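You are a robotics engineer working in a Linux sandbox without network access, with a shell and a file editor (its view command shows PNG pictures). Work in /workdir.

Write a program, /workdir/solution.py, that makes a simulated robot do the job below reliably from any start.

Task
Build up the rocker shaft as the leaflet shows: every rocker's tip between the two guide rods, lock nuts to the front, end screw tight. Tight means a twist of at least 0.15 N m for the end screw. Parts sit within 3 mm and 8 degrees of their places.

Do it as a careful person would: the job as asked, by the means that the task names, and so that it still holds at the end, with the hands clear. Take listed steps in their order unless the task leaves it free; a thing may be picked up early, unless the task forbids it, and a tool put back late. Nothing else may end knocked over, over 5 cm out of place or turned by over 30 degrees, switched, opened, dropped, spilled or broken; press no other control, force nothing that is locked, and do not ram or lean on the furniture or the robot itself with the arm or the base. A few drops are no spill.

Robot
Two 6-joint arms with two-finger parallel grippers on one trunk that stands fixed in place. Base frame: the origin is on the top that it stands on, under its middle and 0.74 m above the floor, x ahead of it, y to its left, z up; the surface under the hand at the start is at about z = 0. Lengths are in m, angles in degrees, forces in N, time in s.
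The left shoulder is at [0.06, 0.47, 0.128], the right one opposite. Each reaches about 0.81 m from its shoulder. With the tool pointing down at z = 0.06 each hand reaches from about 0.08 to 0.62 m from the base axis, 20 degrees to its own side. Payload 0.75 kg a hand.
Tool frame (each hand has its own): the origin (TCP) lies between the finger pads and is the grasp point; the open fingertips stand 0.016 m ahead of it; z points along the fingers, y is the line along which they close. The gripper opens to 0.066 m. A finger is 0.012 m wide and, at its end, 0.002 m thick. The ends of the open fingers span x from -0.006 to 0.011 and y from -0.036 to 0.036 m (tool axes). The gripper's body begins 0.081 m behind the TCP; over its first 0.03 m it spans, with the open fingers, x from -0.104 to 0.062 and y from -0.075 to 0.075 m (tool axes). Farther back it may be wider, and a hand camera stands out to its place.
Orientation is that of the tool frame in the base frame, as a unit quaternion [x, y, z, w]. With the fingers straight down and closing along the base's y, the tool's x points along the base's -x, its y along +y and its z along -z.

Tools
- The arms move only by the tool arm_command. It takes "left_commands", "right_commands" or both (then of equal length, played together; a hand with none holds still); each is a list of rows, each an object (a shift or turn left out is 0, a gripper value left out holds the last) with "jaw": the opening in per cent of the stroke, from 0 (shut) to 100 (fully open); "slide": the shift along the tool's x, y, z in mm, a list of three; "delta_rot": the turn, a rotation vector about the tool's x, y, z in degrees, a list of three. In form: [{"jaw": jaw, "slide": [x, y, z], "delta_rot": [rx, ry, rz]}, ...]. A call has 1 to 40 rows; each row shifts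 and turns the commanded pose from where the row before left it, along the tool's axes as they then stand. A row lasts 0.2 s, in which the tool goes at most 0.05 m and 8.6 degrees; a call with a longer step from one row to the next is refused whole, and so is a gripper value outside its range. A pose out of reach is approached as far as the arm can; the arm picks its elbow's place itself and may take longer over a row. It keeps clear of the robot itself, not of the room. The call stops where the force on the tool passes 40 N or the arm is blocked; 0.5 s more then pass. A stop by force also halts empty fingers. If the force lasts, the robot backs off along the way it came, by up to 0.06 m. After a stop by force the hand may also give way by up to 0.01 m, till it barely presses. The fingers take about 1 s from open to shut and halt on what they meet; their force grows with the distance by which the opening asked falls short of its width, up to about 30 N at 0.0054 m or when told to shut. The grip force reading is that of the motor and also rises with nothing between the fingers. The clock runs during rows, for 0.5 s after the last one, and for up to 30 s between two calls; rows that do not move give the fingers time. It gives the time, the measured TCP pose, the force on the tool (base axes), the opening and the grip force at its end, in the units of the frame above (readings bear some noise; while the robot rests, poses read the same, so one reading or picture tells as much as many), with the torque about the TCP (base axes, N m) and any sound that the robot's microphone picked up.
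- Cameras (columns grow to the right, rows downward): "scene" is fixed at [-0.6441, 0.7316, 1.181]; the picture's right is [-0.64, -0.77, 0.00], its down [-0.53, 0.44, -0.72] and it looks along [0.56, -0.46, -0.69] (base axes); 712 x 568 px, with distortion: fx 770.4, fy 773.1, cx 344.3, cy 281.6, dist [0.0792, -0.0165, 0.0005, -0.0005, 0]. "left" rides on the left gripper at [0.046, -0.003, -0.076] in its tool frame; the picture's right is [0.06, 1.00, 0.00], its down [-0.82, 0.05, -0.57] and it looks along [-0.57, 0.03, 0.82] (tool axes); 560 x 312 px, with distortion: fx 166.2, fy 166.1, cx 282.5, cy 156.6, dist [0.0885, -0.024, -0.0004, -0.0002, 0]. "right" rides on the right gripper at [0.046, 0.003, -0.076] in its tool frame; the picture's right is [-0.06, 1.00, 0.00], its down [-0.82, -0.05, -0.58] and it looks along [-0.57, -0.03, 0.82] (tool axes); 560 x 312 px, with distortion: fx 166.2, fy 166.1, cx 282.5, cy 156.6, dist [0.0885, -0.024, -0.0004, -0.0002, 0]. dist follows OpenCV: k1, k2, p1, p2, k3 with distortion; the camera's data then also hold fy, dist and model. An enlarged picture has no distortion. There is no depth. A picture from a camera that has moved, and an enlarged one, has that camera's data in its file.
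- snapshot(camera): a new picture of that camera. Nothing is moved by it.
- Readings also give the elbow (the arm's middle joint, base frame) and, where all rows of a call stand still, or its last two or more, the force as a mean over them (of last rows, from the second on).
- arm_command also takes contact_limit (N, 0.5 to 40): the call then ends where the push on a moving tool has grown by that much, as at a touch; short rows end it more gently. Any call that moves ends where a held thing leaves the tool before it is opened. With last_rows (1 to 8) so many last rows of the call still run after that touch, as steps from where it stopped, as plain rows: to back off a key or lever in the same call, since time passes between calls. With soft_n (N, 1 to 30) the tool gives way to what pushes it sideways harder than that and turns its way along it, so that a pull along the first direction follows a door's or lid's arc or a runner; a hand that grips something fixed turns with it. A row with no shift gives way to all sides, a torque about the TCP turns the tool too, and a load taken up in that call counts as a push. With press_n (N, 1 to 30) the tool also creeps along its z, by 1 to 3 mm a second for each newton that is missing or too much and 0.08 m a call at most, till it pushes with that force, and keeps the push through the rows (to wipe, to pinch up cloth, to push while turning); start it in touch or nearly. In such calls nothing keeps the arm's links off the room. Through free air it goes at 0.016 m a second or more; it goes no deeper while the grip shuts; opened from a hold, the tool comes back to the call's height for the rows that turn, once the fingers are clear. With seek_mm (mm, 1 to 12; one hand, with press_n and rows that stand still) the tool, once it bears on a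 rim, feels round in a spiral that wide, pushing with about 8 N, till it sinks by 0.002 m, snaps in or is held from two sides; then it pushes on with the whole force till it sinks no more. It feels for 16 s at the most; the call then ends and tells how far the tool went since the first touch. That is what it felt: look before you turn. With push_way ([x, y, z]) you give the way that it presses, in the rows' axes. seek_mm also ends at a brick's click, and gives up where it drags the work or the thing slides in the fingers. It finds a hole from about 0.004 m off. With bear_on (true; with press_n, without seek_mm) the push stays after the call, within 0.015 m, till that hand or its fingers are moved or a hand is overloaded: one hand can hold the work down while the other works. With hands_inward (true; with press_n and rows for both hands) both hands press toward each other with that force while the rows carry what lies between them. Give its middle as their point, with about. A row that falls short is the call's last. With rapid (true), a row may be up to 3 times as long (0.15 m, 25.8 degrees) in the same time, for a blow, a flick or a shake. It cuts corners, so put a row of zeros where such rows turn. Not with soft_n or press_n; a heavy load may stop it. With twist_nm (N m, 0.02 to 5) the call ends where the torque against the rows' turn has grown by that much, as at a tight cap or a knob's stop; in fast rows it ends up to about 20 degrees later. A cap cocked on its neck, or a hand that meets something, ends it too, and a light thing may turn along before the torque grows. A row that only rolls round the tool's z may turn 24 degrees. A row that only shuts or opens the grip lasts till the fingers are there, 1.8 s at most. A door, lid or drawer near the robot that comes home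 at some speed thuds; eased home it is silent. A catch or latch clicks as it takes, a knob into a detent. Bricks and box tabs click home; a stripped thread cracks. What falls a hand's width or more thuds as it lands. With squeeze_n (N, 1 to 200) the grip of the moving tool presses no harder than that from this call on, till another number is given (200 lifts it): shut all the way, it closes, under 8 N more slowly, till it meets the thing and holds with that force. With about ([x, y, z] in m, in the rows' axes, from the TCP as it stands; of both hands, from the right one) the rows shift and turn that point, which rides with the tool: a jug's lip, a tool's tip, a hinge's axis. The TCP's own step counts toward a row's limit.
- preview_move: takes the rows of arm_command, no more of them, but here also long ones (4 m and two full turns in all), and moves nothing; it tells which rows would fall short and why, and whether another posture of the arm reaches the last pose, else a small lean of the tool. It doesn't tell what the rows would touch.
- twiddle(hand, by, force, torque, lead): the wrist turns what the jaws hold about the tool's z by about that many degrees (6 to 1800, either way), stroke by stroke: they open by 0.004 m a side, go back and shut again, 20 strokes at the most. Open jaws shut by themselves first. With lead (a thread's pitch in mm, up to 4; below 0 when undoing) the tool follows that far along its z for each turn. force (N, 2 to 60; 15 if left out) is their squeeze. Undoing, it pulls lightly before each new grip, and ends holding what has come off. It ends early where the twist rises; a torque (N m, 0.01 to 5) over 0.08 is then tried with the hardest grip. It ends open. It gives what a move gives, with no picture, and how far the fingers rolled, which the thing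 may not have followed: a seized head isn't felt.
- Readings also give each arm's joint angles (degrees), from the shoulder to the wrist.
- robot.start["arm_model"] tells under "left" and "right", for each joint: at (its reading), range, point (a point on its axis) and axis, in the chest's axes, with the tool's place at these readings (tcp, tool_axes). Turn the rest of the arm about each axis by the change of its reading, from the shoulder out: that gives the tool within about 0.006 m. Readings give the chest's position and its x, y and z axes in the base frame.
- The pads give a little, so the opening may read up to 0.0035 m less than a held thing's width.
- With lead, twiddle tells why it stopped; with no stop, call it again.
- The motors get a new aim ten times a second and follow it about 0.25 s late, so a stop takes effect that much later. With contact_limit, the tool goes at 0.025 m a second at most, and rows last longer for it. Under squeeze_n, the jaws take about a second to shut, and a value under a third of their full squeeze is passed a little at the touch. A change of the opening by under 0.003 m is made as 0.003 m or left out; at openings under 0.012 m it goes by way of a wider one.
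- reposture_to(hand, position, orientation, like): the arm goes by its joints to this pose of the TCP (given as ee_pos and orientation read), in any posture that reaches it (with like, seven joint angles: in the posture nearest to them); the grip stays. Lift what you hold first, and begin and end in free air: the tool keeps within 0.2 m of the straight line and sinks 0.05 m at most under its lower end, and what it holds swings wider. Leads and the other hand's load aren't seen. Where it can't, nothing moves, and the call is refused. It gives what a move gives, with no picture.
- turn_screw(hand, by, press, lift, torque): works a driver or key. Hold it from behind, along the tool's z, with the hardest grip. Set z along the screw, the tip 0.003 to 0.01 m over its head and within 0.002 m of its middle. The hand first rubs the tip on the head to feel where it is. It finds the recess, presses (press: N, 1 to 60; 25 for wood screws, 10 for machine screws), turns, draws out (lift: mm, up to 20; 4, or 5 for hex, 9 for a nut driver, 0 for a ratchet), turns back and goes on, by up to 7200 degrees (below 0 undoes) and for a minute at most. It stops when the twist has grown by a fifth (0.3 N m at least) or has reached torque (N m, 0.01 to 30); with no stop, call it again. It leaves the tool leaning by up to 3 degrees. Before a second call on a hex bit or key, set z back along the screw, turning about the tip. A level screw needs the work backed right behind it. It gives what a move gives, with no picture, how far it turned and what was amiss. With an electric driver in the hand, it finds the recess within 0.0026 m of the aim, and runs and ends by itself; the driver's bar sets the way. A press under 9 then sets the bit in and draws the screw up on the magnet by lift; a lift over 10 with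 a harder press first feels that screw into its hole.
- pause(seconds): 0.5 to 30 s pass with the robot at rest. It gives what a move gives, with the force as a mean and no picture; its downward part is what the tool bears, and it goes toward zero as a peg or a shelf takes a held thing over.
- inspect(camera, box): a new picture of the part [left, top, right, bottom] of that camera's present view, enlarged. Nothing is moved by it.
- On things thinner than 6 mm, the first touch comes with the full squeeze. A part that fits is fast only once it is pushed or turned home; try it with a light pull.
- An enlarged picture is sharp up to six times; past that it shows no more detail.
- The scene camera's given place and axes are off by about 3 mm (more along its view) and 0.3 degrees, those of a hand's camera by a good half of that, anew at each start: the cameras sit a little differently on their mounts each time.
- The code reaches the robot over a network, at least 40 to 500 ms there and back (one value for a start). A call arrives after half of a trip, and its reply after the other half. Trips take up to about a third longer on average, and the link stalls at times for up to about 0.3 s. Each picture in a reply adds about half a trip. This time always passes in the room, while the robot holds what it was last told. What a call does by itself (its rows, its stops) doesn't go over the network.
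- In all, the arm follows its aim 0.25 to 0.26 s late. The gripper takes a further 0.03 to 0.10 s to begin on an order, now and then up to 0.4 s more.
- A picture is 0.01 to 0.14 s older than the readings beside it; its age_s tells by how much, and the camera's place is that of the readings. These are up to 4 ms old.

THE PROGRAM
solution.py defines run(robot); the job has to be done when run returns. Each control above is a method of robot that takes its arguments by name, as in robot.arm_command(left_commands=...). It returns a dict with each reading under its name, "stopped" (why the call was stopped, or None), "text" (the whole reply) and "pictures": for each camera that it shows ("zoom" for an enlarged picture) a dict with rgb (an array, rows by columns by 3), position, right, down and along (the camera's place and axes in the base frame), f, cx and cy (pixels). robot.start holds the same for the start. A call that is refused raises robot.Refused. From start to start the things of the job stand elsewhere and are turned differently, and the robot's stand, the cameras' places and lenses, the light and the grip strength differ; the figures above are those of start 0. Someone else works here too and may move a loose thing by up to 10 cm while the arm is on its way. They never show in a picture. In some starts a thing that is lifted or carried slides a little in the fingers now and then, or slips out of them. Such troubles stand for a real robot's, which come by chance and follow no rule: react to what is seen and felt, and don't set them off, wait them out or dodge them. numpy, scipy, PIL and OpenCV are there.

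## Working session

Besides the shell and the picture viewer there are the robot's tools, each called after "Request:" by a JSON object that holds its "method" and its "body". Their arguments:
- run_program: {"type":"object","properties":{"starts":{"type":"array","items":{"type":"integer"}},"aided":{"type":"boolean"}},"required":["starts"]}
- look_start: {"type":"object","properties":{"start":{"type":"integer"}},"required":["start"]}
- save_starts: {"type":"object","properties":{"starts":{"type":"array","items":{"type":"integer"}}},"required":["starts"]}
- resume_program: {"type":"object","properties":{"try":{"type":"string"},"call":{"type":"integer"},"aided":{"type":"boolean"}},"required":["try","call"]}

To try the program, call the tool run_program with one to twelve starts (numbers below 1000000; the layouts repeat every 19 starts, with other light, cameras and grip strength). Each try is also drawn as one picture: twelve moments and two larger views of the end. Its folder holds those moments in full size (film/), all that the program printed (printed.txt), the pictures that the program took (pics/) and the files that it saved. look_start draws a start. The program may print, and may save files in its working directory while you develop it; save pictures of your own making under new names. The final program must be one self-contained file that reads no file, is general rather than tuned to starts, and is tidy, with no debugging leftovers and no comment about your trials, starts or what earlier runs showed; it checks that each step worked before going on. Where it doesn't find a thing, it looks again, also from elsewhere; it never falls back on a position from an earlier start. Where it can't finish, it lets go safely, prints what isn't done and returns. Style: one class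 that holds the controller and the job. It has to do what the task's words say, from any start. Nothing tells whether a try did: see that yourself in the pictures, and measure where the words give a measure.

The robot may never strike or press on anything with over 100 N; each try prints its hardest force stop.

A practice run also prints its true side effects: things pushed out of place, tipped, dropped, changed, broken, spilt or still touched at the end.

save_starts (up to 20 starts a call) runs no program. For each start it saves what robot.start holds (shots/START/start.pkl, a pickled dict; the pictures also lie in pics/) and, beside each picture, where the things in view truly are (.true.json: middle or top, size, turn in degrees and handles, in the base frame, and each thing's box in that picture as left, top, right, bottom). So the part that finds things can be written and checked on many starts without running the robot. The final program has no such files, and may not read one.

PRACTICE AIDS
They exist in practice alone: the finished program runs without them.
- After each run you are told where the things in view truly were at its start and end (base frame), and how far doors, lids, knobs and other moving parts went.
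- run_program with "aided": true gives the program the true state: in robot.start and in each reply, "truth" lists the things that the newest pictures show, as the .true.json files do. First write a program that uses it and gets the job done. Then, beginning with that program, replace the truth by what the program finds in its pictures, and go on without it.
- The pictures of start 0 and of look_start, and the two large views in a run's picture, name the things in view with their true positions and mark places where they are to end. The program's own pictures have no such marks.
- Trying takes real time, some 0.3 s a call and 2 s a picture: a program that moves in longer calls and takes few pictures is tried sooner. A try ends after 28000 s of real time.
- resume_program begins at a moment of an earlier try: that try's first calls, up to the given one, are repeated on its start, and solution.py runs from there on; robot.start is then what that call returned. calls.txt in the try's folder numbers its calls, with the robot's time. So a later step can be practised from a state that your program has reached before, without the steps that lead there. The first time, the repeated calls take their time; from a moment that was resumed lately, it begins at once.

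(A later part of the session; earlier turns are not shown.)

```bash
cd /workdir; cat dev/src/d_move.py
```

```text
    # Keeping clear.

    def distance(self, points, bodies):
        """A lower bound on each point's distance from these bodies."""
        nearest = np.full(len(points), 100.)
        for body in bodies:
            p, R = self.pose(body)
            local = (points - p) @ R
            for solid in body.form.solids:
                boxed = np.linalg.norm(np.maximum(np.maximum(solid.low - local, local - solid.high), 0), axis=1)
                close = boxed < nearest
                if close.any():
                    planar = (local[close] @ solid.planes[:, :3].T + solid.planes[:, 3]).max(1)
                    nearest[close] = np.minimum(nearest[close], np.where(boxed[close] > 0, np.maximum(planar, boxed[close]), planar))
        return nearest

    def clearance(self, hand, q, opening, ignore=(), beside=False):
        """How much more room than they need the hand, its load and the forearm have at this posture.

        beside: the other hand stays where it is now.
        """
        p, R = self.tool(hand, q)
        finger = FINGER_POINTS + [0, opening / 2, 0]
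        loads = [wire(solid, 12) @ body.R.T + body.p for body in self.bodies
                 if body.hand == hand and all(body is not other for other in ignore) for solid in body.form.solids]
        local = np.concatenate([finger, finger * [1, -1, 1], PALM_POINTS, *loads])
        needs = np.interp(local[:, 2], [-81, 0], [7, 2])
        wrist = p - R[:, 2] * WRIST_TO_TCP
        links = np.r_[np.linspace(p - R[:, 2] * 130, wrist, 4), np.linspace(wrist, forward(hand, q)[2], 10)]
        points, needs = np.r_[p + local @ R.T, links], np.r_[needs, np.full(len(links), 50.)]
        others = [body for body in self.bodies if body.hand != hand and all(body is not other for other in ignore)]
        room = self.distance(points, others + self.limbs(OTHER[hand]) * beside)
        return (np.minimum(room, points[:, 2]) - needs).min()

    def steps_between(self, hand, start, goal, shift, angle):
        middle = (start + goal) / 2
        poses = [forward(hand, q) for q in (start, (start + middle) / 2, middle, (middle + goal) / 2, goal)]
        return int(np.ceil(4 * max(max(np.linalg.norm(b[0] - a[0]) / shift, np.linalg.norm(to_rotvec(b[1] @ a[1].T)) / angle, 0.01)
                                   for a, b in zip(poses, poses[1:]))))

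    def route(self, hand, goal, opening):
        """Postures to pass through on a clear way to the goal."""
        start = self.joints(hand)
        ends = [(self.tool(hand, q)[0], self.clearance(hand, q, opening, beside=True) - 1) for q in (start, goal)]
        verdicts = {}

        def clear(a, b, margin):
            key = a.tobytes(), b.tobytes(), margin
            if key not in verdicts:
                postures = np.linspace(a, b, self.steps_between(hand, a, b, 18, 7) + 1)
                verdicts[key] = all(self.clearance(hand, q, opening, beside=True) > min(
                    margin, *(room + 0.15 * np.linalg.norm(self.tool(hand, q)[0] - p) for p, room in ends))
                    for q in postures[np.argsort(np.arange(len(postures)) % 4, kind='stable')])
            return verdicts[key]

        def raised(q):
            p, R = self.tool(hand, q)
            options = [self.reach(hand, p + rise * UP - back * R[:, 2], R) for rise in (40, 100, 180, 260) for back in (0, 60)]
            return [q] + [option for option in options if option is not None]

        def length(way):
            return np.linalg.norm(np.diff(way, axis=0) * [8, 7, 6, 2, 3, 0.7], axis=1).sum()

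        random = np.random.default_rng(0)
        high = np.clip((start + goal) / 2 * [1, 0, 0, 1, 0.5, 1] + [0, -10, 80, 0, 45, 0]
                       + random.normal(size=(12, 6)) * [12, 12, 15, 10, 15, 10], JOINT_MIN, JOINT_MAX)
        ways = [[start, a, *via, b, goal] for a, b in product(raised(start), raised(goal)) for via in [[]] + [[q] for q in high]]
        for margin, way in product((14, 7, 2), sorted(ways, key=length)):
            if all(clear(a, b, margin) for a, b in zip(way, way[1:])):
                return [b for a, b in zip(way, way[1:]) if b is not a]
        raise self.Failed('no clear way for the arm')

    # Moving.

    def rows_for(self, hand, commands):
        """Rows count in steps of 0.1 mm and 0.01 degrees, so each makes up for the rounding before it."""
        (p, R), rows = self.arms[hand].aimed, []
        for q in commands:
            goal, axes, _ = forward(hand, q)
            slide, spin = ((goal - p) @ R).round(1), to_rotvec(R.T @ axes).round(2)
            rows.append({'slide': slide.tolist(), 'delta_rot': spin.tolist()})
            p, R = p + R @ slide, R @ from_rotvec(spin)
        self.arms[hand].aimed = p, R
        return rows

    def lead(self, hand, q, direction):
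        """How far its command is ahead of each joint that moves in that direction."""
        arm, load = self.arms[hand], gravity_load(hand, q)
        return SAG * load + arm.lag + direction * (PLAY + PLAY_BY_LOAD * np.abs(load) + arm.play)

    def anchor(self, hand):
        """Rows go on from the last command, so a command that isn't known is set anew."""
        q = self.joints(hand)
        self.arms[hand].command = q + self.lead(hand, q, 0)
        self.arms[hand].aimed = p, R = forward(hand, self.arms[hand].command)[:2]
        self.reply = self.robot.reposture_to(hand=hand, position=(p / 1000).tolist(), like=np.insert(q, 2, 0).tolist(),
                                             orientation=Rotation.from_matrix(R).as_quat().tolist())

    def send(self, hand, commands):
        """Plays joint commands, one a row; tells whether they ran to their end."""
        arm = self.arms[hand]
        for first in range(0, len(commands), 40):
            batch = commands[first:first + 40]
            self.reply = self.robot.arm_command(**{hand + '_commands': self.rows_for(hand, batch)})
            arm.command = batch[-1]
            if self.reply['stopped'] or 'out of reach' in self.reply['text']:
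                arm.command = None
                return False
        return True

    def glide(self, hand, way, speed=30., learn=True):
        """Moves through these postures at up to speed mm a row, allowing for friction and sag.

        A joint only follows once its command leads it by its dead band, so each leg begins by
        taking that up. Where the joints then come to rest corrects the model of both.
        """
        arm = self.arms[hand]
        if arm.command is None:
            self.anchor(hand)
        q, commands = self.joints(hand), [arm.command]
        for goal in way:
            direction = np.sign(goal - q) * (np.abs(goal - q) > 0.08)
            first, last = (np.where(direction, end + self.lead(hand, end, direction), commands[-1]) for end in (q, goal))
            count = self.steps_between(hand, q, goal, speed, 6)
            shares = np.arange(1, count + 1) / count
            if count > 3:
                shares = np.r_[0.4 / count, shares[:-1], 1 - 0.4 / count, 1]
            commands += [np.minimum(first + (last - first) * share, JOINT_MAX + 1) for share in shares]
            q = goal
        done = self.send(hand, commands[1:] + commands[-1:])
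        if done and learn:
            short = np.clip(q - self.joints(hand), -0.6, 0.6)
            arm.lag += 0.3 * np.abs(direction) * short
            arm.play += 0.15 * direction * short
        return done

    def travel(self, hand, goal, opening=None):
        if opening is not None and abs(opening - self.arms[hand].jaw) > 1:
            self.set_jaws(hand, opening)
        if goal is None:
            raise self.Failed('a place is out of reach')
        if not self.glide(hand, self.route(hand, goal, self.opening(hand))):
            raise self.Failed('the arm was stopped on its way')

    def pose_error(self, hand, aim, q=None):
        """From the tool's pose to the aim: the shift of the aim's point of the tool and the turn, weighted."""
        p, R = self.tool(hand, q)
        return np.r_[aim.p + aim.R @ aim.point - p - R @ aim.point, to_rotvec(aim.R @ R.T)] * aim.weights

    def misfit(self, hand, aim):
        return np.linalg.norm(self.pose_error(hand, aim))

    def nudge(self, hand, aim, learn=True):
        """One short move toward an aim. Each joint that moves adds scatter, so only those that pay do."""
        q = self.joints(hand)
        error = self.pose_error(hand, aim, q)
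        rates = np.array([error - self.pose_error(hand, aim, q + step) for step in 0.5 * np.eye(6)]).T / 0.5
        options = []
        for chosen in (list(c) for count in range(1, 7) for c in combinations(range(6), count)):
            step = np.zeros(6)
            step[chosen] = np.linalg.lstsq(rates[:, chosen], error, rcond=1e-3)[0]
            step = np.clip(q + step, JOINT_MIN - 0.5, JOINT_MAX + 0.5) - q
            scatter = np.sum((rates * STEP_SCATTER)[:, chosen] ** 2) + 0.01 * step @ step
            options.append((np.sum((error - rates @ step) ** 2) + 0.5 * scatter, step))
        if not self.glide(hand, [q + min(options, key=lambda option: option[0])[1]], 4, learn):
            raise self.Failed('the arm was stopped')

    def settle(self, hand, aim, tolerance, tries=6, learn=True):
        """Brings the tool to an aim close by."""
        for _ in range(tries):
            if self.misfit(hand, aim) < tolerance:
                break
            self.nudge(hand, aim, learn)

    def slide(self, hand, aim, speed=10., learn=True):
        """Moves the tool to an aim along a straight line."""
        start = self.tool(hand)[0]
        count = int(np.linalg.norm(aim.p - start) / 45) + 1
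        way = [self.reach(hand, start + (aim.p - start) * (k + 1) / count, aim.R, -0.8) for k in range(count)]
        if any(q is None for q in way):
            raise self.Failed('a place is out of reach')
        if not self.glide(hand, way, speed, learn):
            raise self.Failed('the arm was stopped')

    def shift(self, hand, by, speed=10.):
        p, R = self.tool(hand)
        self.slide(hand, aim_at(p + by, R), speed)

    def roll(self, hand, angle):
        """Turns the last joint alone, which leaves the tool's axis where it is."""
        arm = self.arms[hand]
        if arm.command is None:
            self.anchor(hand)
        goal = arm.command - [0, 0, 0, 0, 0, SIDE[hand] * angle]
        return self.send(hand, [*np.linspace(arm.command, goal, int(abs(angle) / 22) + 2)[1:], goal])

    def set_jaws(self, hand, opening, **options):
        self.arms[hand].jaw = opening = float(np.clip(opening, 0, STROKE))
        self.reply = self.robot.arm_command(**{hand + '_commands': [{'jaw': 100 * opening / STROKE}]}, **options)

    def park(self, hand):
        self.travel(hand, self.reach(hand, np.array([220., SIDE[hand] * 360, 340]), leaning(-SIDE[hand] * 90, 22)))

    def take_turn(self, hand):
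        """Gets the other arm out of this one's way."""
        other = OTHER[hand]
        p = self.tool(other)[0]
        if p[1] * SIDE[other] < 320 or p[2] < 300:
            self.park(other)
```

```bash
cd /workdir; cat dev/src/e_hand.py
```

```text
    # Planning.

    @staticmethod
    def grips(part, leans):
        """The tool's poses in the part's frame, the best first; away is the way out of a grip."""
        options = []
        for (point, heading, width, cost, *side_lean), lean in product(GRIPS[part.kind], leans):
            R, slant = leaning(heading, lean, *side_lean), np.sin(np.radians(lean))
            point = np.r_[point[:2], max(point[2], 2.6 + 4.5 * abs(slant))]
            options.append(Record(p=point - R @ (FINGERTIP - [3 * slant, 0, 0]), R=R, point=point, width=width,
                                  away=-R[:, 2] if part.kind == 'key' else UP,
                                  cost=cost + (abs(lean) - 30) ** 2 / 100 + 2 * (lean < 0)))
        return sorted(options, key=lambda grip: grip.cost)

    def grip_on(self, part):
        """The grip on a held part as it truly is."""
        return Record(p=-part.p @ part.R, R=part.R.T, width=self.opening(part.hand),
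                      away=-part.R[2] if part.kind == 'key' else UP)

    def posture(self, hand, grip, p, R, spare=1.5):
        """Joint readings for this grip on a part in the given pose, or None."""
        return self.reach(hand, p + R @ grip.p, R @ grip.R, spare)

    @staticmethod
    def strain(q):
        """A cost that grows as the wrist twists, the arm stretches and joints near their limits."""
        margins = np.minimum(q - JOINT_MIN, JOINT_MAX - q)
        return (q[3] / 45) ** 2 + (q[5] / 120) ** 2 + 3 * np.sum(np.maximum(1 - margins / [5, 10, 35, 10, 20, 15], 0) ** 2)

    def access(self, hand, grip, part, p, R, slack=0.):
        """The widest opening with which the hand can come to a part in this pose and lift it, or None."""
        shifts = [R @ grip.away * way for way in (0, 20, HOVER)] + [(20 if part.mounted else HOVER) * UP]
        postures = [self.posture(hand, grip, p + shift, R, 1.5 - slack) for shift in shifts]
        if any(q is None for q in postures):
            return None
        for opening in np.minimum(grip.width + np.array([20, 13]), STROKE):
            if all(self.clearance(hand, q, opening, [part]) > -slack for q in postures[:3]):
                return opening
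        return None

    def plans(self, part, p, R, leans):
        """The ways in which a hand can take a part in this pose, the best first."""
        plans = []
        for hand, grip in product(SIDE, self.grips(part, leans)):
            q = self.posture(hand, grip, p, R)
            if q is not None:
                plans.append(Record(part=part, hand=hand, grip=grip,
                                    cost=grip.cost + self.strain(q) + 2 * (SIDE[hand] * p[1] < 0)))
        for plan in sorted(plans, key=lambda plan: plan.cost):
            plan.opening = self.access(plan.hand, plan.grip, part, p, R)
            if plan.opening:
                yield plan

    def on_shaft(self, z):
        return self.jig.p + z * UP

    def next_height(self):
        if ORDER[len(self.stack)] == 'cap':
            return CAP_SEAT
        return SEAT + sum(part.form.height for part in self.stack)

    def lift_aim(self, lift, z, back=0.):
        """The lifting hand's aim with its fingertips' upper corners at that height."""
        R = self.jig.R @ leaning(lift.skew - 90 * lift.side, np.interp(z, (SEAT, LIFT_TOP), lift.leans))
        corner = self.on_shaft(z) + self.jig.R[:, 1] * lift.under - R[:, 2] * [1, 1, 0] * back / np.hypot(*R[:2, 2])
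        return aim_at(corner - R @ TIP_CORNER, R, TIP_CORNER, CENTRED)

    def plan_lift(self, hand, kind):
        """How this hand can carry a part down the shaft on its fingertips, or None.

        From the free side the fingers fork round the shaft or reach under a rocker's tail.
        From between the rods they can only reach under a rocker's tip.
        """
        side = SIDE[hand] * np.sign(self.jig.R[1, 1])
        if kind not in ROCKERS and side < 0:
            return None
        under, opening = (0, 21) if kind not in ROCKERS else (20, 4) if side > 0 else (-31, 4)
        lifts = []
        for gap, skew, leans in product((18, 45), (0, 8, -8), product((44, 50, 56), (50, 56, 62))):
            lift = Record(hand=hand, side=side, under=under, opening=opening, skew=skew, leans=leans,
                          bottom=min(self.next_height() + gap, LIFT_TOP))
            places = [(LIFT_TOP, LIFT_BACK), *product(np.linspace(LIFT_TOP, lift.bottom, 7), [0]), (lift.bottom, LIFT_BACK)]
            postures = [self.reach_aim(hand, self.lift_aim(lift, *place), 1.5) for place in places]
            if all(q is not None for q in postures) and np.abs(np.diff(postures, axis=0)).max() < 35:
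                lifts.append((gap / 3 + abs(skew) / 4 + max(map(self.strain, postures)), lift, postures))
        return next((lift for _, lift, postures in sorted(lifts, key=lambda option: option[0])
                     if all(self.clearance(hand, q, opening + 3 * (not under)) > -0.5 for q in postures[::-1])), None)

    def can_thread(self, hand):
        """A part that would fall far down the shaft needs the other hand to carry it down."""
        return self.next_height() > THREADED - SHORT_FALL or self.lifts[OTHER[hand]] is not None

    def seat_on_shaft(self, hand, grip, part):
        """The turn, and the lowest height, at which this grip can bring a part onto the shaft."""
        if not self.can_thread(hand) or not 12 < np.degrees(np.arcsin(grip.R[2, 0])) < 46:
            return None
        if part.kind in ROUND:
            turns = [turn(2, -SIDE[hand] * (90 + swing) - yaw_of(grip.R)) for swing in (0, 15, -15, 30, 45, 60)]
        else:
            turns = [self.jig.R @ turn(2, -90)]
        for R in turns:
            if self.posture(hand, grip, self.on_shaft(SHAFT_TOP + HOVER), R) is not None:
                for z in np.maximum(THREADED + np.array([0, 5, 10]), self.next_height()):
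                    q = self.posture(hand, grip, self.on_shaft(z), R)
                    if q is not None and self.clearance(hand, q, grip.width + 8, [part, *self.stack[-1:]]) > 0:
                        return Record(R=R, z=z)
        return None

    def direct_plan(self, part, p, R):
        """A plan that takes a part from this pose straight onto the shaft, or None."""
        return next((plan for plan in self.plans(part, p, R, THREADING_LEANS)
                     if self.seat_on_shaft(plan.hand, plan.grip, part)), None)

    def free_places(self, hand, grip, part):
        """Places where this grip can put a part down, those handy for threading first."""
        spots = np.array(list(product(range(120, 480, 25), range(-350, 351, 25), [8.])))
        room = self.distance(spots, [body for body in self.bodies if body is not part])
        handy = self.jig.p * [0, 1, 0] + [290, SIDE[hand] * (170 if self.can_thread(hand) else -130), 0]
        yaws = range(0, 360, 45) if part.kind in ROUND else yaw_of(self.jig.R) - 90 + np.array([0, 25, -25, 50, -50, 80, -80])
        places = []
        for p, yaw in product(spots[room > part.form.solids[0].size + 22] * [1, 1, 0], yaws):
            q = self.posture(hand, grip, p, turn(2, yaw), 4)
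            if q is not None:
                places.append(Record(p=p, R=turn(2, yaw), cost=self.strain(q) + np.linalg.norm(p - handy) / 60))
        for place in sorted(places, key=lambda place: place.cost)[:60]:
            place.opening = self.access(hand, grip, part, place.p, place.R)
            if place.opening:
                yield place

    def staging_place(self, hand, grip, part):
        """A free place where this grip can put a part down so that a better one can take it up."""
        for place in self.free_places(hand, grip, part):
            plan = self.direct_plan(part, place.p, place.R)
            if plan and plan.cost < 8:
                return place
        return None

    def choose(self, kind):
        """The best plan for any loose part of this kind."""
        direct = [self.direct_plan(part, part.p, part.R) for part in self.loose(kind)]
        if any(direct):
            return min(filter(None, direct), key=lambda plan: plan.cost)
        plans = [plan for part in self.loose(kind) for plan in islice(self.plans(part, part.p, part.R, ALL_LEANS), 4)]
        for plan in sorted(plans, key=lambda plan: plan.cost):
            if self.staging_place(plan.hand, plan.grip, plan.part):
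                return plan
        raise self.Failed(f'no {kind} was found that a hand can take')

    # Handling.

    @staticmethod
    def aim_for(part, p, R, point=np.zeros(3), weights=SQUARELY):
        """The aim that gives the held part this pose; point is the part's point that matters."""
        return aim_at(p - R @ part.R.T @ part.p, R @ part.R.T, part.p + part.R @ point, weights)

    def reach_aim(self, hand, aim, spare=0.):
        return self.reach(hand, aim.p, aim.R, spare)

    def sees(self, view, body, landmarks=()):
        return any(found is body for found in self.track(view, [body, *landmarks])[0])

    def close_up(self, hand, part):
        p, R = self.pose(part)
        return self.look_at(hand, p + R[:, 2] * part.form.height / 2, 30 + part.form.height / 3)

    def see_held(self, part, landmarks=()):
        """Measures how a part sits in the fingers."""
        if not self.sees(self.close_up(part.hand, part), part, landmarks):
            raise self.Failed(f'the {part.kind} is not where the hand took it')

    def pick(self, plan):
        """Takes a part up, after looking whether it is still there and the hand still has room."""
        hand, grip, part = plan.hand, plan.grip, plan.part
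        support = [] if part.kind in ORDER else self.stack[-2:] if part.mounted else [self.the('block')]

        def aim(way):
            return aim_at(part.p + part.R @ (grip.p + way * grip.away), part.R @ grip.R)

        def look():
            if not (self.knows(part) and self.sees(self.close_up(hand, part), part, support)):
                if not part.mounted:
                    self.lose(support[0] if support else part)
                raise self.Failed(f'the {part.kind} is no longer where it was')

        self.take_turn(hand)
        self.travel(hand, self.reach_aim(hand, aim(HOVER)), plan.opening)
        if not part.mounted:
            self.update(self.look_at(hand, part.p, 75))
        look()
        if (self.access(hand, grip, part, part.p, part.R, 1) or 0) < plan.opening or self.misfit(hand, aim(HOVER)) > 20:
            raise self.Failed(f'the {part.kind} needs another grip')
        self.slide(hand, aim(14))
        look()
        self.settle(hand, aim(14), 1.5)
        self.slide(hand, aim(1), 6)
        self.settle(hand, aim(0), 1.2, 3, False)
        self.set_jaws(hand, 0, squeeze_n=200)
        if abs(self.opening(hand) - grip.width) > 5:
            self.set_jaws(hand, plan.opening)
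            self.slide(hand, aim(HOVER))
            raise self.Failed(f'the fingers did not catch the {part.kind}')
        p, R = self.tool(hand)
        rise, part.mounted = 20 if part.mounted else HOVER, False
        part.hand, part.p, part.R = hand, (part.p - p) @ R, R.T @ part.R
        part.p[1] -= (part.p + part.R @ grip.point)[1]
        self.doubt(part, IN_HAND)
        self.shift(hand, rise * UP, 5 if support else 10)
        self.see_held(part)

    def let_go(self, part, opening):
        hand = part.hand
        part.p, part.R = self.pose(part)
        part.hand = None
        self.set_jaws(hand, opening)

    def put_down(self, part):
        """Stands a held part on the table, where a good grip can take it up again if there is such a place."""
        hand, grip = part.hand, self.grip_on(part)
        place = self.staging_place(hand, grip, part) or next(self.free_places(hand, grip, part), None)
        if place is None:
            raise self.Failed(f'there is no free place for the {part.kind}')

        def aim(height):
            return self.aim_for(part, place.p + height * UP, place.R)

        self.travel(hand, self.reach_aim(hand, aim(HOVER)))
        self.track(self.close_up(hand, part), [part])
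        self.slide(hand, aim(8))
        self.settle(hand, aim(6), 2)
        self.slide(hand, aim(-1.5), 4, False)
        self.let_go(part, place.opening)
        part.p, part.R = part.p * [1, 1, 0], turn(2, yaw_of(part.R))
        self.doubt(part, [3, 3] + ON_TABLE[2:])
        self.shift(hand, HOVER * UP)
        self.update(self.look_at(hand, part.p, 60))

    def align(self, part, R, height, tolerance):
        """Brings the held part to that height over the shaft, going by what the hand's camera shows."""
        for _ in range(4):
            self.see_held(part, [self.jig])
            aim = self.aim_for(part, self.on_shaft(SHAFT_TOP + height), R, weights=CENTRED)
            if self.misfit(part.hand, aim) < tolerance:
                return
            self.settle(part.hand, aim, 0.8 * tolerance, 3)

    def thread(self, part, seat):
        """Slides the held part onto the shaft as far as the hand can go."""
        hand = part.hand

        def aim(z):
            return self.aim_for(part, self.on_shaft(z), seat.R)

        def height():
            return self.pose(part)[0][2]

        self.travel(hand, self.reach_aim(hand, aim(SHAFT_TOP + 22)))
        self.align(part, seat.R, 22, 4)
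        self.slide(hand, aim(SHAFT_TOP + 6))
        self.align(part, seat.R, 6, 0.9)
        for _ in range(3):
            if height() > SHAFT_TOP - 2.5:
                self.nudge(hand, aim(SHAFT_TOP - 6), False)
        if height() > SHAFT_TOP - 2.5:
            raise self.Failed(f'the {part.kind} did not go onto the shaft')
        self.set_jaws(hand, 0, squeeze_n=LIGHT_GRIP)
        for _ in range(7):
            if height() > seat.z + 2.5:
                self.nudge(hand, aim(max(height() - 9, seat.z)), False)
        if height() > seat.z + 5:
            raise self.Failed(f'the {part.kind} stuck on the shaft')

    def reach_under(self, lift):
        """Brings the lifting hand's fingertips in under the part that the other hand holds."""
        hand = lift.hand
        self.travel(hand, self.reach_aim(hand, self.lift_aim(lift, LIFT_TOP, LIFT_BACK)), lift.opening)
        for back, tolerance in ((14, 1.2), (0, 1.5)):
            self.sight_jig(lift, LIFT_TOP + 15)
            self.slide(hand, self.lift_aim(lift, LIFT_TOP, back), 6)
            self.settle(hand, self.lift_aim(lift, LIFT_TOP, back), tolerance, 3)

    def sight_jig(self, lift, z):
        self.track(self.look_at(lift.hand, self.on_shaft(z), 50), [self.jig])

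    def carry_down(self, lift):
        """Lowers the lifting hand along the shaft and draws it out from under its load."""
        hand = lift.hand
        stops = np.linspace(LIFT_TOP, lift.bottom, int((LIFT_TOP - lift.bottom) / 55) + 2)
        for high, low in zip(stops, stops[1:]):
            if high < LIFT_TOP:
                self.sight_jig(lift, high)
            way = [self.reach_aim(hand, self.lift_aim(lift, z), -0.8) for z in np.linspace(high, low, 7)[1:]]
            if any(q is None for q in way) or not self.glide(hand, way, 12, False):
                break
        self.slide(hand, self.lift_aim(lift, self.tool(hand)[0][2] + (self.tool(hand)[1] @ TIP_CORNER)[2], LIFT_BACK), 6)

    def mount(self, kind):
        """Puts the next part onto the shaft, by way of the table if the first grip won't do for that."""
        self.lifts = {hand: self.plan_lift(hand, kind) for hand in SIDE}
        for _ in range(3):
            if not any(map(self.held, SIDE)):
                self.search()
                self.pick(self.choose(kind))
            part = next(filter(None, map(self.held, SIDE)))
            hand = part.hand
            seat = self.seat_on_shaft(hand, self.grip_on(part), part)
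            if seat:
                break
            self.put_down(part)
        else:
            raise self.Failed(f'no grip on the {kind} reaches the shaft')
        lift = self.next_height() <= THREADED - SHORT_FALL and self.lifts[OTHER[hand]]
        self.thread(part, seat)
        if lift:
            self.reach_under(lift)
        self.let_go(part, self.opening(hand) + 9)
        part.mounted, part.p, part.R = True, self.on_shaft(self.next_height()), seat.R
        self.stack.append(part)
        self.shift(hand, (SHAFT_TOP + 45 - self.tool(hand)[0][2]) * UP)
        if lift:
            self.carry_down(lift)
        self.witness = lift.hand if lift else hand

    def check_seat(self):
        """Looks whether the last part has slid down to its seat, from elsewhere if need be."""
        part, hand = self.stack[-1], self.witness
        seat, R = part.p[2], part.R
        for heading in (None, 0, 25, -25):
            if heading is not None:
                hand = OTHER[hand]
                axes = leaning(heading - SIDE[hand] * 90, 50)
                self.take_turn(hand)
                self.travel(hand, self.reach(hand, self.on_shaft(seat + 35) - axes @ (FINGERTIP + 75 * UP), axes), STROKE)
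            part.p, part.R = self.on_shaft(seat), R
            self.doubt(part, [0.2, 0.2, 2, 0.2, 0.2, 3])
            view = self.look_at(hand, part.p + part.form.height * UP, 50)
            seated = self.sees(view, part, [self.jig]) and abs(part.p[2] - seat) < 3
            part.p = self.on_shaft(seat)
            if seated:
                part.state = self.jig.state
                return
        raise self.Failed(f'the {part.kind} is not on its seat')
```

```bash
cd /workdir; cat dev/src/f_screw.py dev/src/g_job.py; cat dev/hook.py; cat dev/mk.sh
```

```text
    # The end screw and its key.

    def insert(self, thing, seat, R, depth):
        """Lowers the held screw or key so deep into the hole in the seat's top.

        Both are dark, so their ends are measured from higher up, where they stand clear. The
        last millimetre is felt: the end rests lightly on the rim and is nudged till it sinks.
        """
        hand, end = thing.hand, min(solid.low[2] for solid in thing.form.solids) * UP
        landmarks = [seat] + [part for part in self.stack[-3:] if part is not seat]

        def mouth():
            return seat.p + seat.form.height * UP

        def tip():
            p, axes = self.pose(thing)
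            return p + axes @ end

        def aim(height, aside=0.):
            return self.aim_for(thing, mouth() + height * UP + aside - end, R, end, CENTRED)

        self.take_turn(hand)
        self.travel(hand, self.reach_aim(hand, aim(16)))
        if seat.kind == 'block' and not self.sees(self.look_at(hand, mouth(), 70), seat):
            self.lose(seat)
            raise self.Failed('the block is no longer where it was')
        for _ in range(4):
            self.see_held(thing, landmarks)
            self.track(self.look_at(hand, mouth() + 8 * UP, 20), [thing] + landmarks)
            self.nudge(hand, aim(7))
            self.settle(hand, aim(3), 1.3, 4)
            self.track(self.look_at(hand, mouth(), 20), landmarks)
            self.nudge(hand, aim(-1.5), False)
            aside = np.zeros(3)
            for count in range(10):
                if tip()[2] < mouth()[2] - 3.2:
                    break
                if count == 2:
                    self.track(self.look_at(hand, mouth(), 20), landmarks)
                    self.touches(thing, tip(), seat, mouth()[2] - 0.3)
                aside = np.clip(0.5 * aside + 0.3 * (mouth() - tip()) * [1, 1, 0], -2.5, 2.5)
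                self.nudge(hand, aim(-4, aside), False)
            self.see_held(thing, landmarks)
            if tip()[2] < mouth()[2] - 2.5 and np.linalg.norm((tip() - mouth())[:2]) < 3:
                break
            self.shift(hand, (mouth()[2] + 16 - tip()[2]) * UP, 4)
        else:
            raise self.Failed(f'the {thing.kind} did not go into its hole')
        if depth > 7:
            self.set_jaws(hand, 0, squeeze_n=LIGHT_GRIP)
        for height in np.linspace(-4, -depth, int(depth / 8) + 2)[1:]:
            self.nudge(hand, aim(height), False)

    def turns(self, hand, grip, low, high, yaws=range(-180, 180, 3), spare=1.5):
        """Those of the yaws in which this grip can lower a thing from high to low, the best first."""
        options = []
        for yaw in yaws:
            postures = [self.posture(hand, grip, p, turn(2, yaw), spare) for p in (low, high)]
            if all(q is not None for q in postures):
                options.append((self.strain(postures[1]), yaw))
        return [yaw for _, yaw in sorted(options)]

    def set_screw(self):
        """Takes the screw from the block and stands it in the shaft's end."""
        low, high = self.on_shaft(SCREW_DROPPED), self.on_shaft(CAP_TOP + SCREW_LENGTH + 16)
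        if not any(map(self.held, SIDE)):
            self.search()
            screw = self.needed('screw')
            self.pick(self.first(plan for plan in self.plans(screw, screw.p, screw.R, (22, 28, 16))
                                 if len(self.turns(plan.hand, plan.grip, low, high)) > 10))
        screw = self.the('screw')
        hand = screw.hand
        self.insert(screw, self.stack[-1], turn(2, self.first(self.turns(hand, self.grip_on(screw), low, high))), 10)
        self.let_go(screw, 26)
        screw.mounted, screw.p, screw.R = True, low, np.eye(3)
        self.shift(hand, 12 * UP - 20 * self.tool(hand)[1][:, 2])

    def needed(self, kind):
        if not self.the(kind):
            raise self.Failed(f'the {kind} was not found')
        return self.the(kind)

    def first(self, options):
        for option in options:
            return option
        raise self.Failed('no grip reaches both places')

    def upright(self, point, depth):
        """The free hand that stands most upright over a point, and its axes, with the point so deep between the tips."""
        options = []
        for hand, lean, swing in product(SIDE, range(0, 34, 2), range(-60, 45, 10)):
            R = leaning(SIDE[hand] * (90 + swing), -lean)
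            postures = [self.reach(hand, point + rise * UP - R[:, 2] * (FINGERTIP[2] - depth), R, 1.5) for rise in (-6, 30)]
            if all(q is not None for q in postures) and not self.held(hand):
                options.append((lean ** 2 / 60 + self.strain(postures[0]), hand, R @ turn(2, SIDE[hand] * postures[0][5])))
        return self.first(sorted(options, key=lambda option: option[0]))[1:]

    @staticmethod
    def aim_along(point, R, depth):
        """The aim that has the point on the last joint's axis, so deep between the fingertips."""
        inside = (FINGERTIP[2] - depth) * UP
        return aim_at(point - R @ inside, R, inside, CENTRED * [1, 1, 2.5, 1, 1, 0.5])

    def over_screw(self, screw):
        """Brings the hand that will twirl the screw over it; gives that hand and its axes."""
        hand, R = self.upright(screw.p + SCREW_HEAD * UP, 4)
        R = R @ turn(2, -STROKE_ANGLE / 2)
        self.take_turn(hand)
        self.travel(hand, self.reach_aim(hand, self.aim_along(screw.p + (SCREW_HEAD + 16) * UP, R, 4)), 28)
        self.gauge_screw(screw, hand)
        return hand, R

    def gauge_screw(self, screw, hand):
        """Measures how high the screw stands, and turns its model to the corners of its socket."""
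        screw.p = self.on_shaft(screw.p[2])
        self.doubt(screw, [0.2, 0.2, 1.5, 0.1, 0.1, 0.1])
        if not self.sees(self.look_at(hand, screw.p, 26), screw, self.stack[-3:]):
            raise self.Failed('the screw is not in the shaft')
        view = self.look_at(hand, screw.p + SCREW_HEAD * UP, 10)
        self.track(view, [screw, self.stack[-1]])
        rings = [level(circle(radius, corners=96), SCREW_HEAD - 0.4) + screw.p for radius in np.linspace(2.7, 3.5, 6)]
        shades = sample(view.smooth, self.project(view, np.array(rings))).sum((0, 2))
        screw.R = turn(2, -np.degrees(np.angle(-np.fft.fft(shades)[6])) / 6)

    def twirl(self, screw, hand, R, angles):
        """Turns the screw's head between the fingertips by each angle, and then looks at it."""
        aim = self.aim_along(screw.p + SCREW_HEAD * UP, R, 4)
        self.slide(hand, aim, 5)
        self.settle(hand, aim, 1)
        for angle in angles:
            self.set_jaws(hand, 0, squeeze_n=10)
            whole = self.opening(hand) > 8 and self.roll(hand, angle)
            self.set_jaws(hand, 21)
            if not whole:
                break
            screw.p = screw.p - angle / 360 * SCREW_PITCH * UP
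            self.roll(hand, -angle)
        self.set_jaws(hand, 28)
        self.shift(hand, 16 * UP, 5)
        self.glide(hand, [self.reach_aim(hand, self.aim_along(screw.p + (SCREW_HEAD + 16) * UP, R, 4), -0.8)])
        self.gauge_screw(screw, hand)

    def run_screw_down(self):
        """Turns the screw in with the fingers till its head is nearly on the cap."""
        screw = self.the('screw')
        hand, R = self.over_screw(screw)
        for _ in range(8):
            before = screw.p[2]
            strokes = min(int((before - CAP_TOP - 1.2) / SCREW_PITCH * 360 / STROKE_ANGLE), 4)
            if strokes < 1:
                return
            self.twirl(screw, hand, R, [STROKE_ANGLE] * strokes)
            if before - 0.2 * strokes < screw.p[2] < CAP_TOP + 3:
                return
        raise self.Failed('the screw does not run down')

    def key_turns(self, hand, grip, **options):
        top = self.the('screw').p + SCREW_HEAD * UP
        return self.turns(hand, grip, top - 5 * UP, top + 16 * UP, **options)

    def line_up_socket(self, hand, grip):
        """Backs the screw off till its socket stands so that this grip can bring the key into it."""
        screw = self.the('screw')
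        for _ in range(8):
            yaws = np.array(self.key_turns(hand, grip))
            middle = np.degrees(np.angle(np.exp(1j * np.radians(yaws)).sum()))
            if abs(wrap(6 * (yaw_of(screw.R) - middle))) / 6 < 1.5 * len(yaws) - 8:
                return
            twirling, R = self.over_screw(screw)
            self.twirl(screw, twirling, R, [(yaw_of(screw.R) - middle) % 60 - 60])

    def set_key(self):
        """Takes the key from the block and stands it in the screw's socket."""
        screw = self.the('screw')
        if not any(map(self.held, SIDE)):
            self.search()
            key = self.needed('key')
            plans = list(islice(self.plans(key, key.p, key.R, (-35, -40, -45)), 8))
            plan = self.first(sorted(plans, key=lambda plan: plan.cost - min(len(self.key_turns(plan.hand, plan.grip)), 16)))
            self.line_up_socket(plan.hand, plan.grip)
            self.pick(plan)
        key = self.the('key')
        hand, grip = key.hand, self.grip_on(key)
        if not self.key_turns(hand, grip, yaws=yaw_of(screw.R) + np.arange(0, 360, 60), spare=0.5):
            self.line_up_socket(hand, grip)
        yaw = self.first(self.key_turns(hand, grip, yaws=yaw_of(screw.R) + np.arange(0, 360, 60), spare=0.5))
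        self.insert(key, screw, turn(2, yaw), 6)
        self.let_go(key, 36)
        key.mounted = True
        self.shift(hand, 25 * UP - 20 * self.tool(hand)[1][:, 2], 6)

    def find_standing_key(self, key, hand):
        """Measures the key where it stands in the screw."""
        view, yaw, scores = self.close_up(hand, key), yaw_of(key.R), {}
        key.p = self.on_shaft(key.p[2])
        for more in range(-36, 37, 6):
            key.R = turn(2, yaw + more)
            edges = self.edges(view, key)
            scores[more] = self.match(view, edges, 6 / edges.pixel)[0]
        key.R = turn(2, yaw + max(scores, key=scores.get))
        self.doubt(key, [0.4, 0.4, 1.5, 2.5, 2.5, 6])
        if not self.sees(view, key, self.stack[-2:]):
            raise self.Failed('the key is not in the screw')

    def across(self, key, hand, R, height):
        """The aim with the fingers on both sides of the key's handle and the most room to turn it."""
        y = np.cross(R[:, 2], key.R[:, 0])
        aims = [self.aim_along(key.p + key.R @ HANDLE + height * UP, np.c_[np.cross(side, R[:, 2]), side, R[:, 2]], 7)
                for side in (y / np.linalg.norm(y), -y / np.linalg.norm(y))]
        postures = [self.reach_aim(hand, aim, -0.8) for aim in aims]
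        return self.first(aim for _, aim in sorted(((-SIDE[hand] * q[5], aim) for q, aim in zip(postures, aims)
                                                    if q is not None), key=lambda option: option[0]))

    def twist(self, hand):
        """The torque against a clockwise turn of the last joint, with that joint's friction."""
        return -np.dot(self.reply[hand + '_torque'], self.read_pose(hand)[1][:, 2])

    def tighten(self):
        """Turns the key by its handle, which lies loosely between the fingers, till the twist has risen."""
        key = self.the('key')
        hand, R = self.upright(key.p + key.R @ HANDLE, 7)
        self.take_turn(hand)
        for _ in range(6):
            self.travel(hand, self.reach_aim(hand, self.across(key, hand, R, 30), -0.8), 44)
            self.find_standing_key(key, hand)
            self.travel(hand, self.reach_aim(hand, self.across(key, hand, R, 25), -0.8))
            aim = self.across(key, hand, R, 0)
            self.slide(hand, aim, 5)
            self.settle(hand, aim, 1)
            self.set_jaws(hand, 22, squeeze_n=200)
            start = self.joints(hand)[5]
            while SIDE[hand] * self.joints(hand)[5] > -155 and self.roll(hand, 12) and self.twist(hand) < TIGHT:
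                pass
            tight = self.twist(hand) >= TIGHT
            key.R = turn(2, -max(abs(self.joints(hand)[5] - start) - 20, 0)) @ key.R
            self.set_jaws(hand, 44)
            self.shift(hand, 30 * UP)
            self.find_standing_key(key, hand)
            if tight:
                return
        raise self.Failed('the screw did not come tight')

    def home_turns(self, hand, grip):
        """The yaws in which this grip can put the key back into the block as it stood."""
        bottom = self.the('block').p + KEY_IN_BLOCK
        yaws = yaw_of(self.key_home) + np.array([0, 180, 10, -10, 190, 170, 20, -20, 200, 160])
        return [yaw for yaw in yaws if self.turns(hand, grip, bottom, bottom + 46 * UP, [yaw], 3)
                and self.clearance(hand, self.posture(hand, grip, bottom, turn(2, yaw)), 36, [self.the('key')]) > 0]

    def put_key_back(self):
        key = self.the('key')
        self.search()
        block = self.needed('block')
        if not key.hand:
            self.pick(self.first(plan for plan in self.plans(key, key.p, key.R, range(0, -56, -5))
                                 if len(self.home_turns(plan.hand, plan.grip)) > 2))
        hand = key.hand
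        self.insert(key, block, turn(2, self.first(self.home_turns(hand, self.grip_on(key)))), 30)
        self.let_go(key, 36)
        key.p, key.R = block.p + KEY_IN_BLOCK, turn(2, yaw_of(key.R))
        self.doubt(key, [1, 1, 1, 2, 2, 5])
        self.shift(hand, -HOVER * self.tool(hand)[1][:, 2], 6)
        if not self.sees(self.close_up(hand, key), key, [block]):
            raise self.Failed('the key is not in the block')

    # The job.

    def get_bearings(self):
        """Finds the furnishings and the jig, with each hand in turn, and then the parts."""
        self.find_leaflet()
        for hand in SIDE:
            self.take_turn(hand)
            self.find_jig(hand)
        self.search()

    def recover(self):
        """After a mishap: notes what has left the fingers and lifts what they still hold clear."""
        for hand in SIDE:
            thing = self.held(hand)
            if thing is None:
                continue
            self.set_jaws(hand, 0, squeeze_n=200)
            if self.opening(hand) < 3:
                self.lose(thing)
                continue
            self.doubt(thing, IN_HAND)
            p = self.pose(thing)[0]
            if np.linalg.norm((p - self.jig.p)[:2]) < 15 and p[2] < SHAFT_TOP + HOVER:
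                self.shift(hand, (SHAFT_TOP + HOVER - p[2]) * UP, 5)

    def persist(self, step, *arguments):
        """Does a step of the job, setting out anew after a mishap."""
        for tries_left in range(ATTEMPTS)[::-1]:
            try:
                return step(*arguments)
            except (self.Failed, self.robot.Refused) as mishap:
                if not tries_left:
                    raise
                print('Trying again:', mishap)
                self.recover()

    def clear_hands(self):
        """Sets down what a hand still holds and takes both hands away from the work."""
        for hand in SIDE:
            thing = self.held(hand)
            if thing:
                self.put_key_back() if thing.kind == 'key' else self.put_down(thing)
            self.park(hand)

    def build(self):
        steps = [('finding the jig and the parts', self.get_bearings)]
        for number, kind in enumerate(ORDER, 1):
            steps += [(f'part {number} ({kind})', self.mount, kind), (f'the check of part {number}', self.check_seat)]
        steps += [('the end screw', self.set_screw), ('running the screw down', self.run_screw_down),
                  ('setting the key', self.set_key), ('tightening', self.tighten),
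                  ('putting the key back', self.put_key_back)]
        try:
            while steps:
                self.persist(*steps[0][1:])
                steps.pop(0)
            print('The rocker shaft is built up and its end screw is tight.')
        except (self.Failed, self.robot.Refused) as mishap:
            print(f'Stopped: {mishap}. Not done: {", ".join(name for name, *_ in steps)}.')
        try:
            self.persist(self.clear_hands)
        except (self.Failed, self.robot.Refused) as mishap:
            print(f'The hands are not clear: {mishap}.')


def run(robot):
    ShaftBuilder(robot).build()


# ---- debug build only ----
import pickle, sys, time, traceback, zlib, base64
np.set_printoptions(suppress=True, linewidth=220, precision=2)


class Counter:
    def __init__(s, robot):
        s._robot = robot; s.start = robot.start; s.Refused = robot.Refused; s.n = 0; s.truth = robot.start.get('truth'); s.calls = []; s.moves = []
    def __getattr__(s, name):
        def call(**kw):
            r = getattr(s._robot, name)(**kw); s.n += 1
            s.calls.append((s.n, name, kw, {k: v for k, v in r.items() if k != 'pictures'}))
            if r.get('truth'): s.truth = r['truth']
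            extra = [l for l in r['text'].split('\n') if l.strip() and not l.startswith(('left_', 'right_', 'chest', 'time_s', 'left joints', 'right joints'))]
            if name not in ('inspect', 'snapshot') and (r.get('stopped') or extra) and s.loud: print(f'   [{s.n} {name}]', r.get('stopped') or '', ' | '.join(extra)[:400])
            return r
        return call
    loud = True


class Debug(ShaftBuilder):
    def __init__(s, robot):
        super().__init__(Counter(robot)); s.shots = []; s.views = []; s.states = {}
    def log(s, *a):
        print(f"[{s.robot.n} t={s.reply['time_s']:.0f} v{len(s.views)}]", *a)
    def dump(s):
        d = {k: v for k, v in s.__dict__.items() if k not in ('robot', 'shots', 'views', 'states')}
        d['reply'] = {k: v for k, v in s.reply.items() if k != 'pictures'}
        class P(pickle.Pickler):
            def persistent_id(_, o):
                for k, f in SHAPES.items():
                    if o is f: return k
                if isinstance(o, np.ndarray) and o.ndim == 3 and o.dtype == np.uint8: return 'rgb'
        import io; f = io.BytesIO(); P(f).dump(d); return zlib.compress(f.getvalue())
    def load(s, blob):
        import io
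        class U(pickle.Unpickler):
            def persistent_load(_, k): return np.zeros((312, 560, 3), np.uint8) if k == 'rgb' else SHAPES[k]
        s.__dict__.update(U(io.BytesIO(zlib.decompress(blob))).load())
    def mark(s, tag=''):
        s.states[s.robot.n] = s.dump(); s.log('MARK', tag)
    def new_view(s, hand, picture):
        f = sys._getframe(1); names = []
        while f and len(names) < 2:
            if f.f_code.co_name not in ('photograph', 'look_at', 'new_view'): names.append(f.f_code.co_name)
            f = f.f_back
        s.shots.append(dict(n=s.robot.n, hand=hand, state=s.dump(), where='<'.join(names), truth=s.robot.truth,
                            picture={**picture, 'rgb': cv2.imencode('.png', picture['rgb'])[1]}))
        v = super().new_view(hand, picture); s.views.append(None); return v
    def stat(s, hand):
        r = s.reply; return f"F={r[hand + '_ft_force']} T={r[hand + '_torque']} w={r[hand + '_gripper_width'] * 1000:.1f} g={r[hand + '_gripper_force']}"
    def err(s, hand, aim): return s.pose_error(hand, aim) / aim.weights
    def settle(s, hand, aim, *a, **k):
        n, e0 = s.robot.n, s.err(hand, aim); super().settle(hand, aim, *a, **k)
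        if s.verbose and s.robot.n > n: s.log(' settle', e0, '->', s.err(hand, aim), s.robot.n - n, 'moves')
    def slide(s, hand, aim, *a, **k):
        super().slide(hand, aim, *a, **k)
        if s.verbose: s.log(' slide', aim.p, 'err', s.err(hand, aim), s.stat(hand))
    def set_jaws(s, hand, opening, **k):
        super().set_jaws(hand, opening, **k)
        if s.verbose: s.log(' jaws', opening, s.stat(hand))
    def track(s, view, bodies=None):
        found, gone = super().track(view, bodies)
        if s.verbose and bodies:
            for x in bodies:
                if x.kind != 'jig' and not (x.mounted and x.state is s.jig.state):
                    p, R = s.pose(x)
                    s.log(' track', x.kind, 'GONE' if any(x is g for g in gone) else 'ok' if any(x is g for g in found) else 'unseen', 'p', p, 'axis', np.degrees(R[:2, 2]), 'yaw %.1f' % yaw_of(R), 'agree %.2f' % s.agreement(view, x), 'inhand' * (x.hand is not None), x.p if x.hand else '', 'jig', s.jig.p[:2])
        return found, gone
    def pick(s, plan):
        part = plan.part
        s.log('PICK', part.kind, part.p[:2], 'yaw %.0f' % yaw_of(part.R), plan.hand, 'cost %.1f' % plan.cost, plan.opening, 'lean %.0f head %.0f' % (np.degrees(np.arcsin(plan.grip.R[2, 0])), yaw_of(plan.grip.R)), s.posture(plan.hand, plan.grip, part.p, part.R))
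        return super().pick(plan)
    def persist(s, step, *a):
        s.mark(step.__name__ + ' ' + ' '.join(map(str, a))); return super().persist(step, *a)
    def recover(s):
        s.log('MISHAP', sys.exc_info()[1], [f.name for f in traceback.extract_tb(sys.exc_info()[2])][1:]); return super().recover()
    def lose(s, body):
        s.log('LOSE', body.kind, s.pose(body)[0]); return super().lose(body)
    def keep(s, body, *a):
        s.log('NEW', body.kind, body.p[:2], round(yaw_of(body.R))); return super().keep(body, *a)
    def reach_under(s, lift):
        s.log('LIFT', lift); return super().reach_under(lift)
    def match(s, *a, **k):
        r = super().match(*a, **k); s.score = r[0]; return r
    def roll(s, hand, angle):
        ok = super().roll(hand, angle)
        if abs(angle) == 12: s.log(' roll J6 %.1f twist %.2f w %.1f' % (s.joints(hand)[5], s.twist(hand), s.opening(hand)))
        return ok
    def gauge_screw(s, screw, hand):
        super().gauge_screw(screw, hand); s.log('GAUGE z %.2f yaw %.1f' % (screw.p[2], yaw_of(screw.R) % 60), s.true('end screw'))
    def put_down(s, part):
        s.log('PUT DOWN'); return super().put_down(part)
    def glide(s, hand, way, *a, **k):
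        q0 = s.joints(hand); ok = super().glide(hand, way, *a, **k); q = s.joints(hand)
        s.robot.moves.append((hand, s.arms[hand].command, q, way[-1], (way[-2] if len(way) > 1 else q0), ok, any(x.hand == hand for x in s.bodies), sys._getframe(1).f_code.co_name)); return ok
    def nudge(s, hand, aim, learn=True):
        super().nudge(hand, aim, learn)
        if s.verbose and sys._getframe(1).f_code.co_name != 'settle': s.log(' nudge z %.1f' % (aim.p + aim.R @ aim.point)[2], 'err', s.err(hand, aim), s.stat(hand))
    verbose = True
    def scene(s, name, point, half=60):
        if 'scam' not in s.__dict__: s.scam = {k: v for k, v in (s.robot.start.get('pictures', {}).get('scene') or s.robot.snapshot(camera='scene')['pictures']['scene']).items() if k != 'rgb'}
        c = s.scam; v = np.array([c['right'], c['down'], c['along']]) @ (np.array(point) / 1000 - c['position'])
        u = v[:2] / v[2] * c['f'] + [c['cx'], c['cy']]
        p = s.robot.inspect(camera='scene', box=[int(x) for x in (u[0] - half, u[1] - half * .8, u[0] + half, u[1] + half * .8)])['pictures']['zoom']
        cv2.imwrite(name + '.png', p['rgb'][:, :, ::-1])
    def true(s, *names):
        return [(t['name'][-5:], (np.array(t['centre']) * 1000).tolist(), t['yaw'], t['tilt']) for t in s.robot.truth or [] if t['name'] in names]
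    def save(s):
        s.states[s.robot.n] = s.dump()
        pickle.dump(dict(shots=s.shots, states=s.states, calls=s.robot.calls, moves=s.robot.moves, start={k: v for k, v in s.robot.start.items() if k != 'pictures'}), open('rec.pkl', 'wb'))


def run(robot):
    if 'RESUME' in globals():
        b = Debug.__new__(Debug); b.robot = Counter(robot); b.shots = []; b.views = []; b.states = {}
        b.load(base64.b85decode(RESUME[1])); b.robot.n = RESUME[0]; b.__dict__.pop('verbose', 0)
    else:
        b = Debug(robot)
    try:
        main(b)
    except Exception:
        traceback.print_exc(file=sys.stdout)
    b.save()
    print('\n' * 1500)
#!/bin/bash
# mk.sh EXPERIMENT.py -> debug build ; mk.sh (no arg) -> final build
cd /workdir
if [ -z "$1" ]; then cat dev/src/*.py > solution.py; else cat dev/src/*.py dev/hook.py "$@" > solution.py; fi
python3 -c "import ast;ast.parse(open('solution.py').read())" && echo built
```

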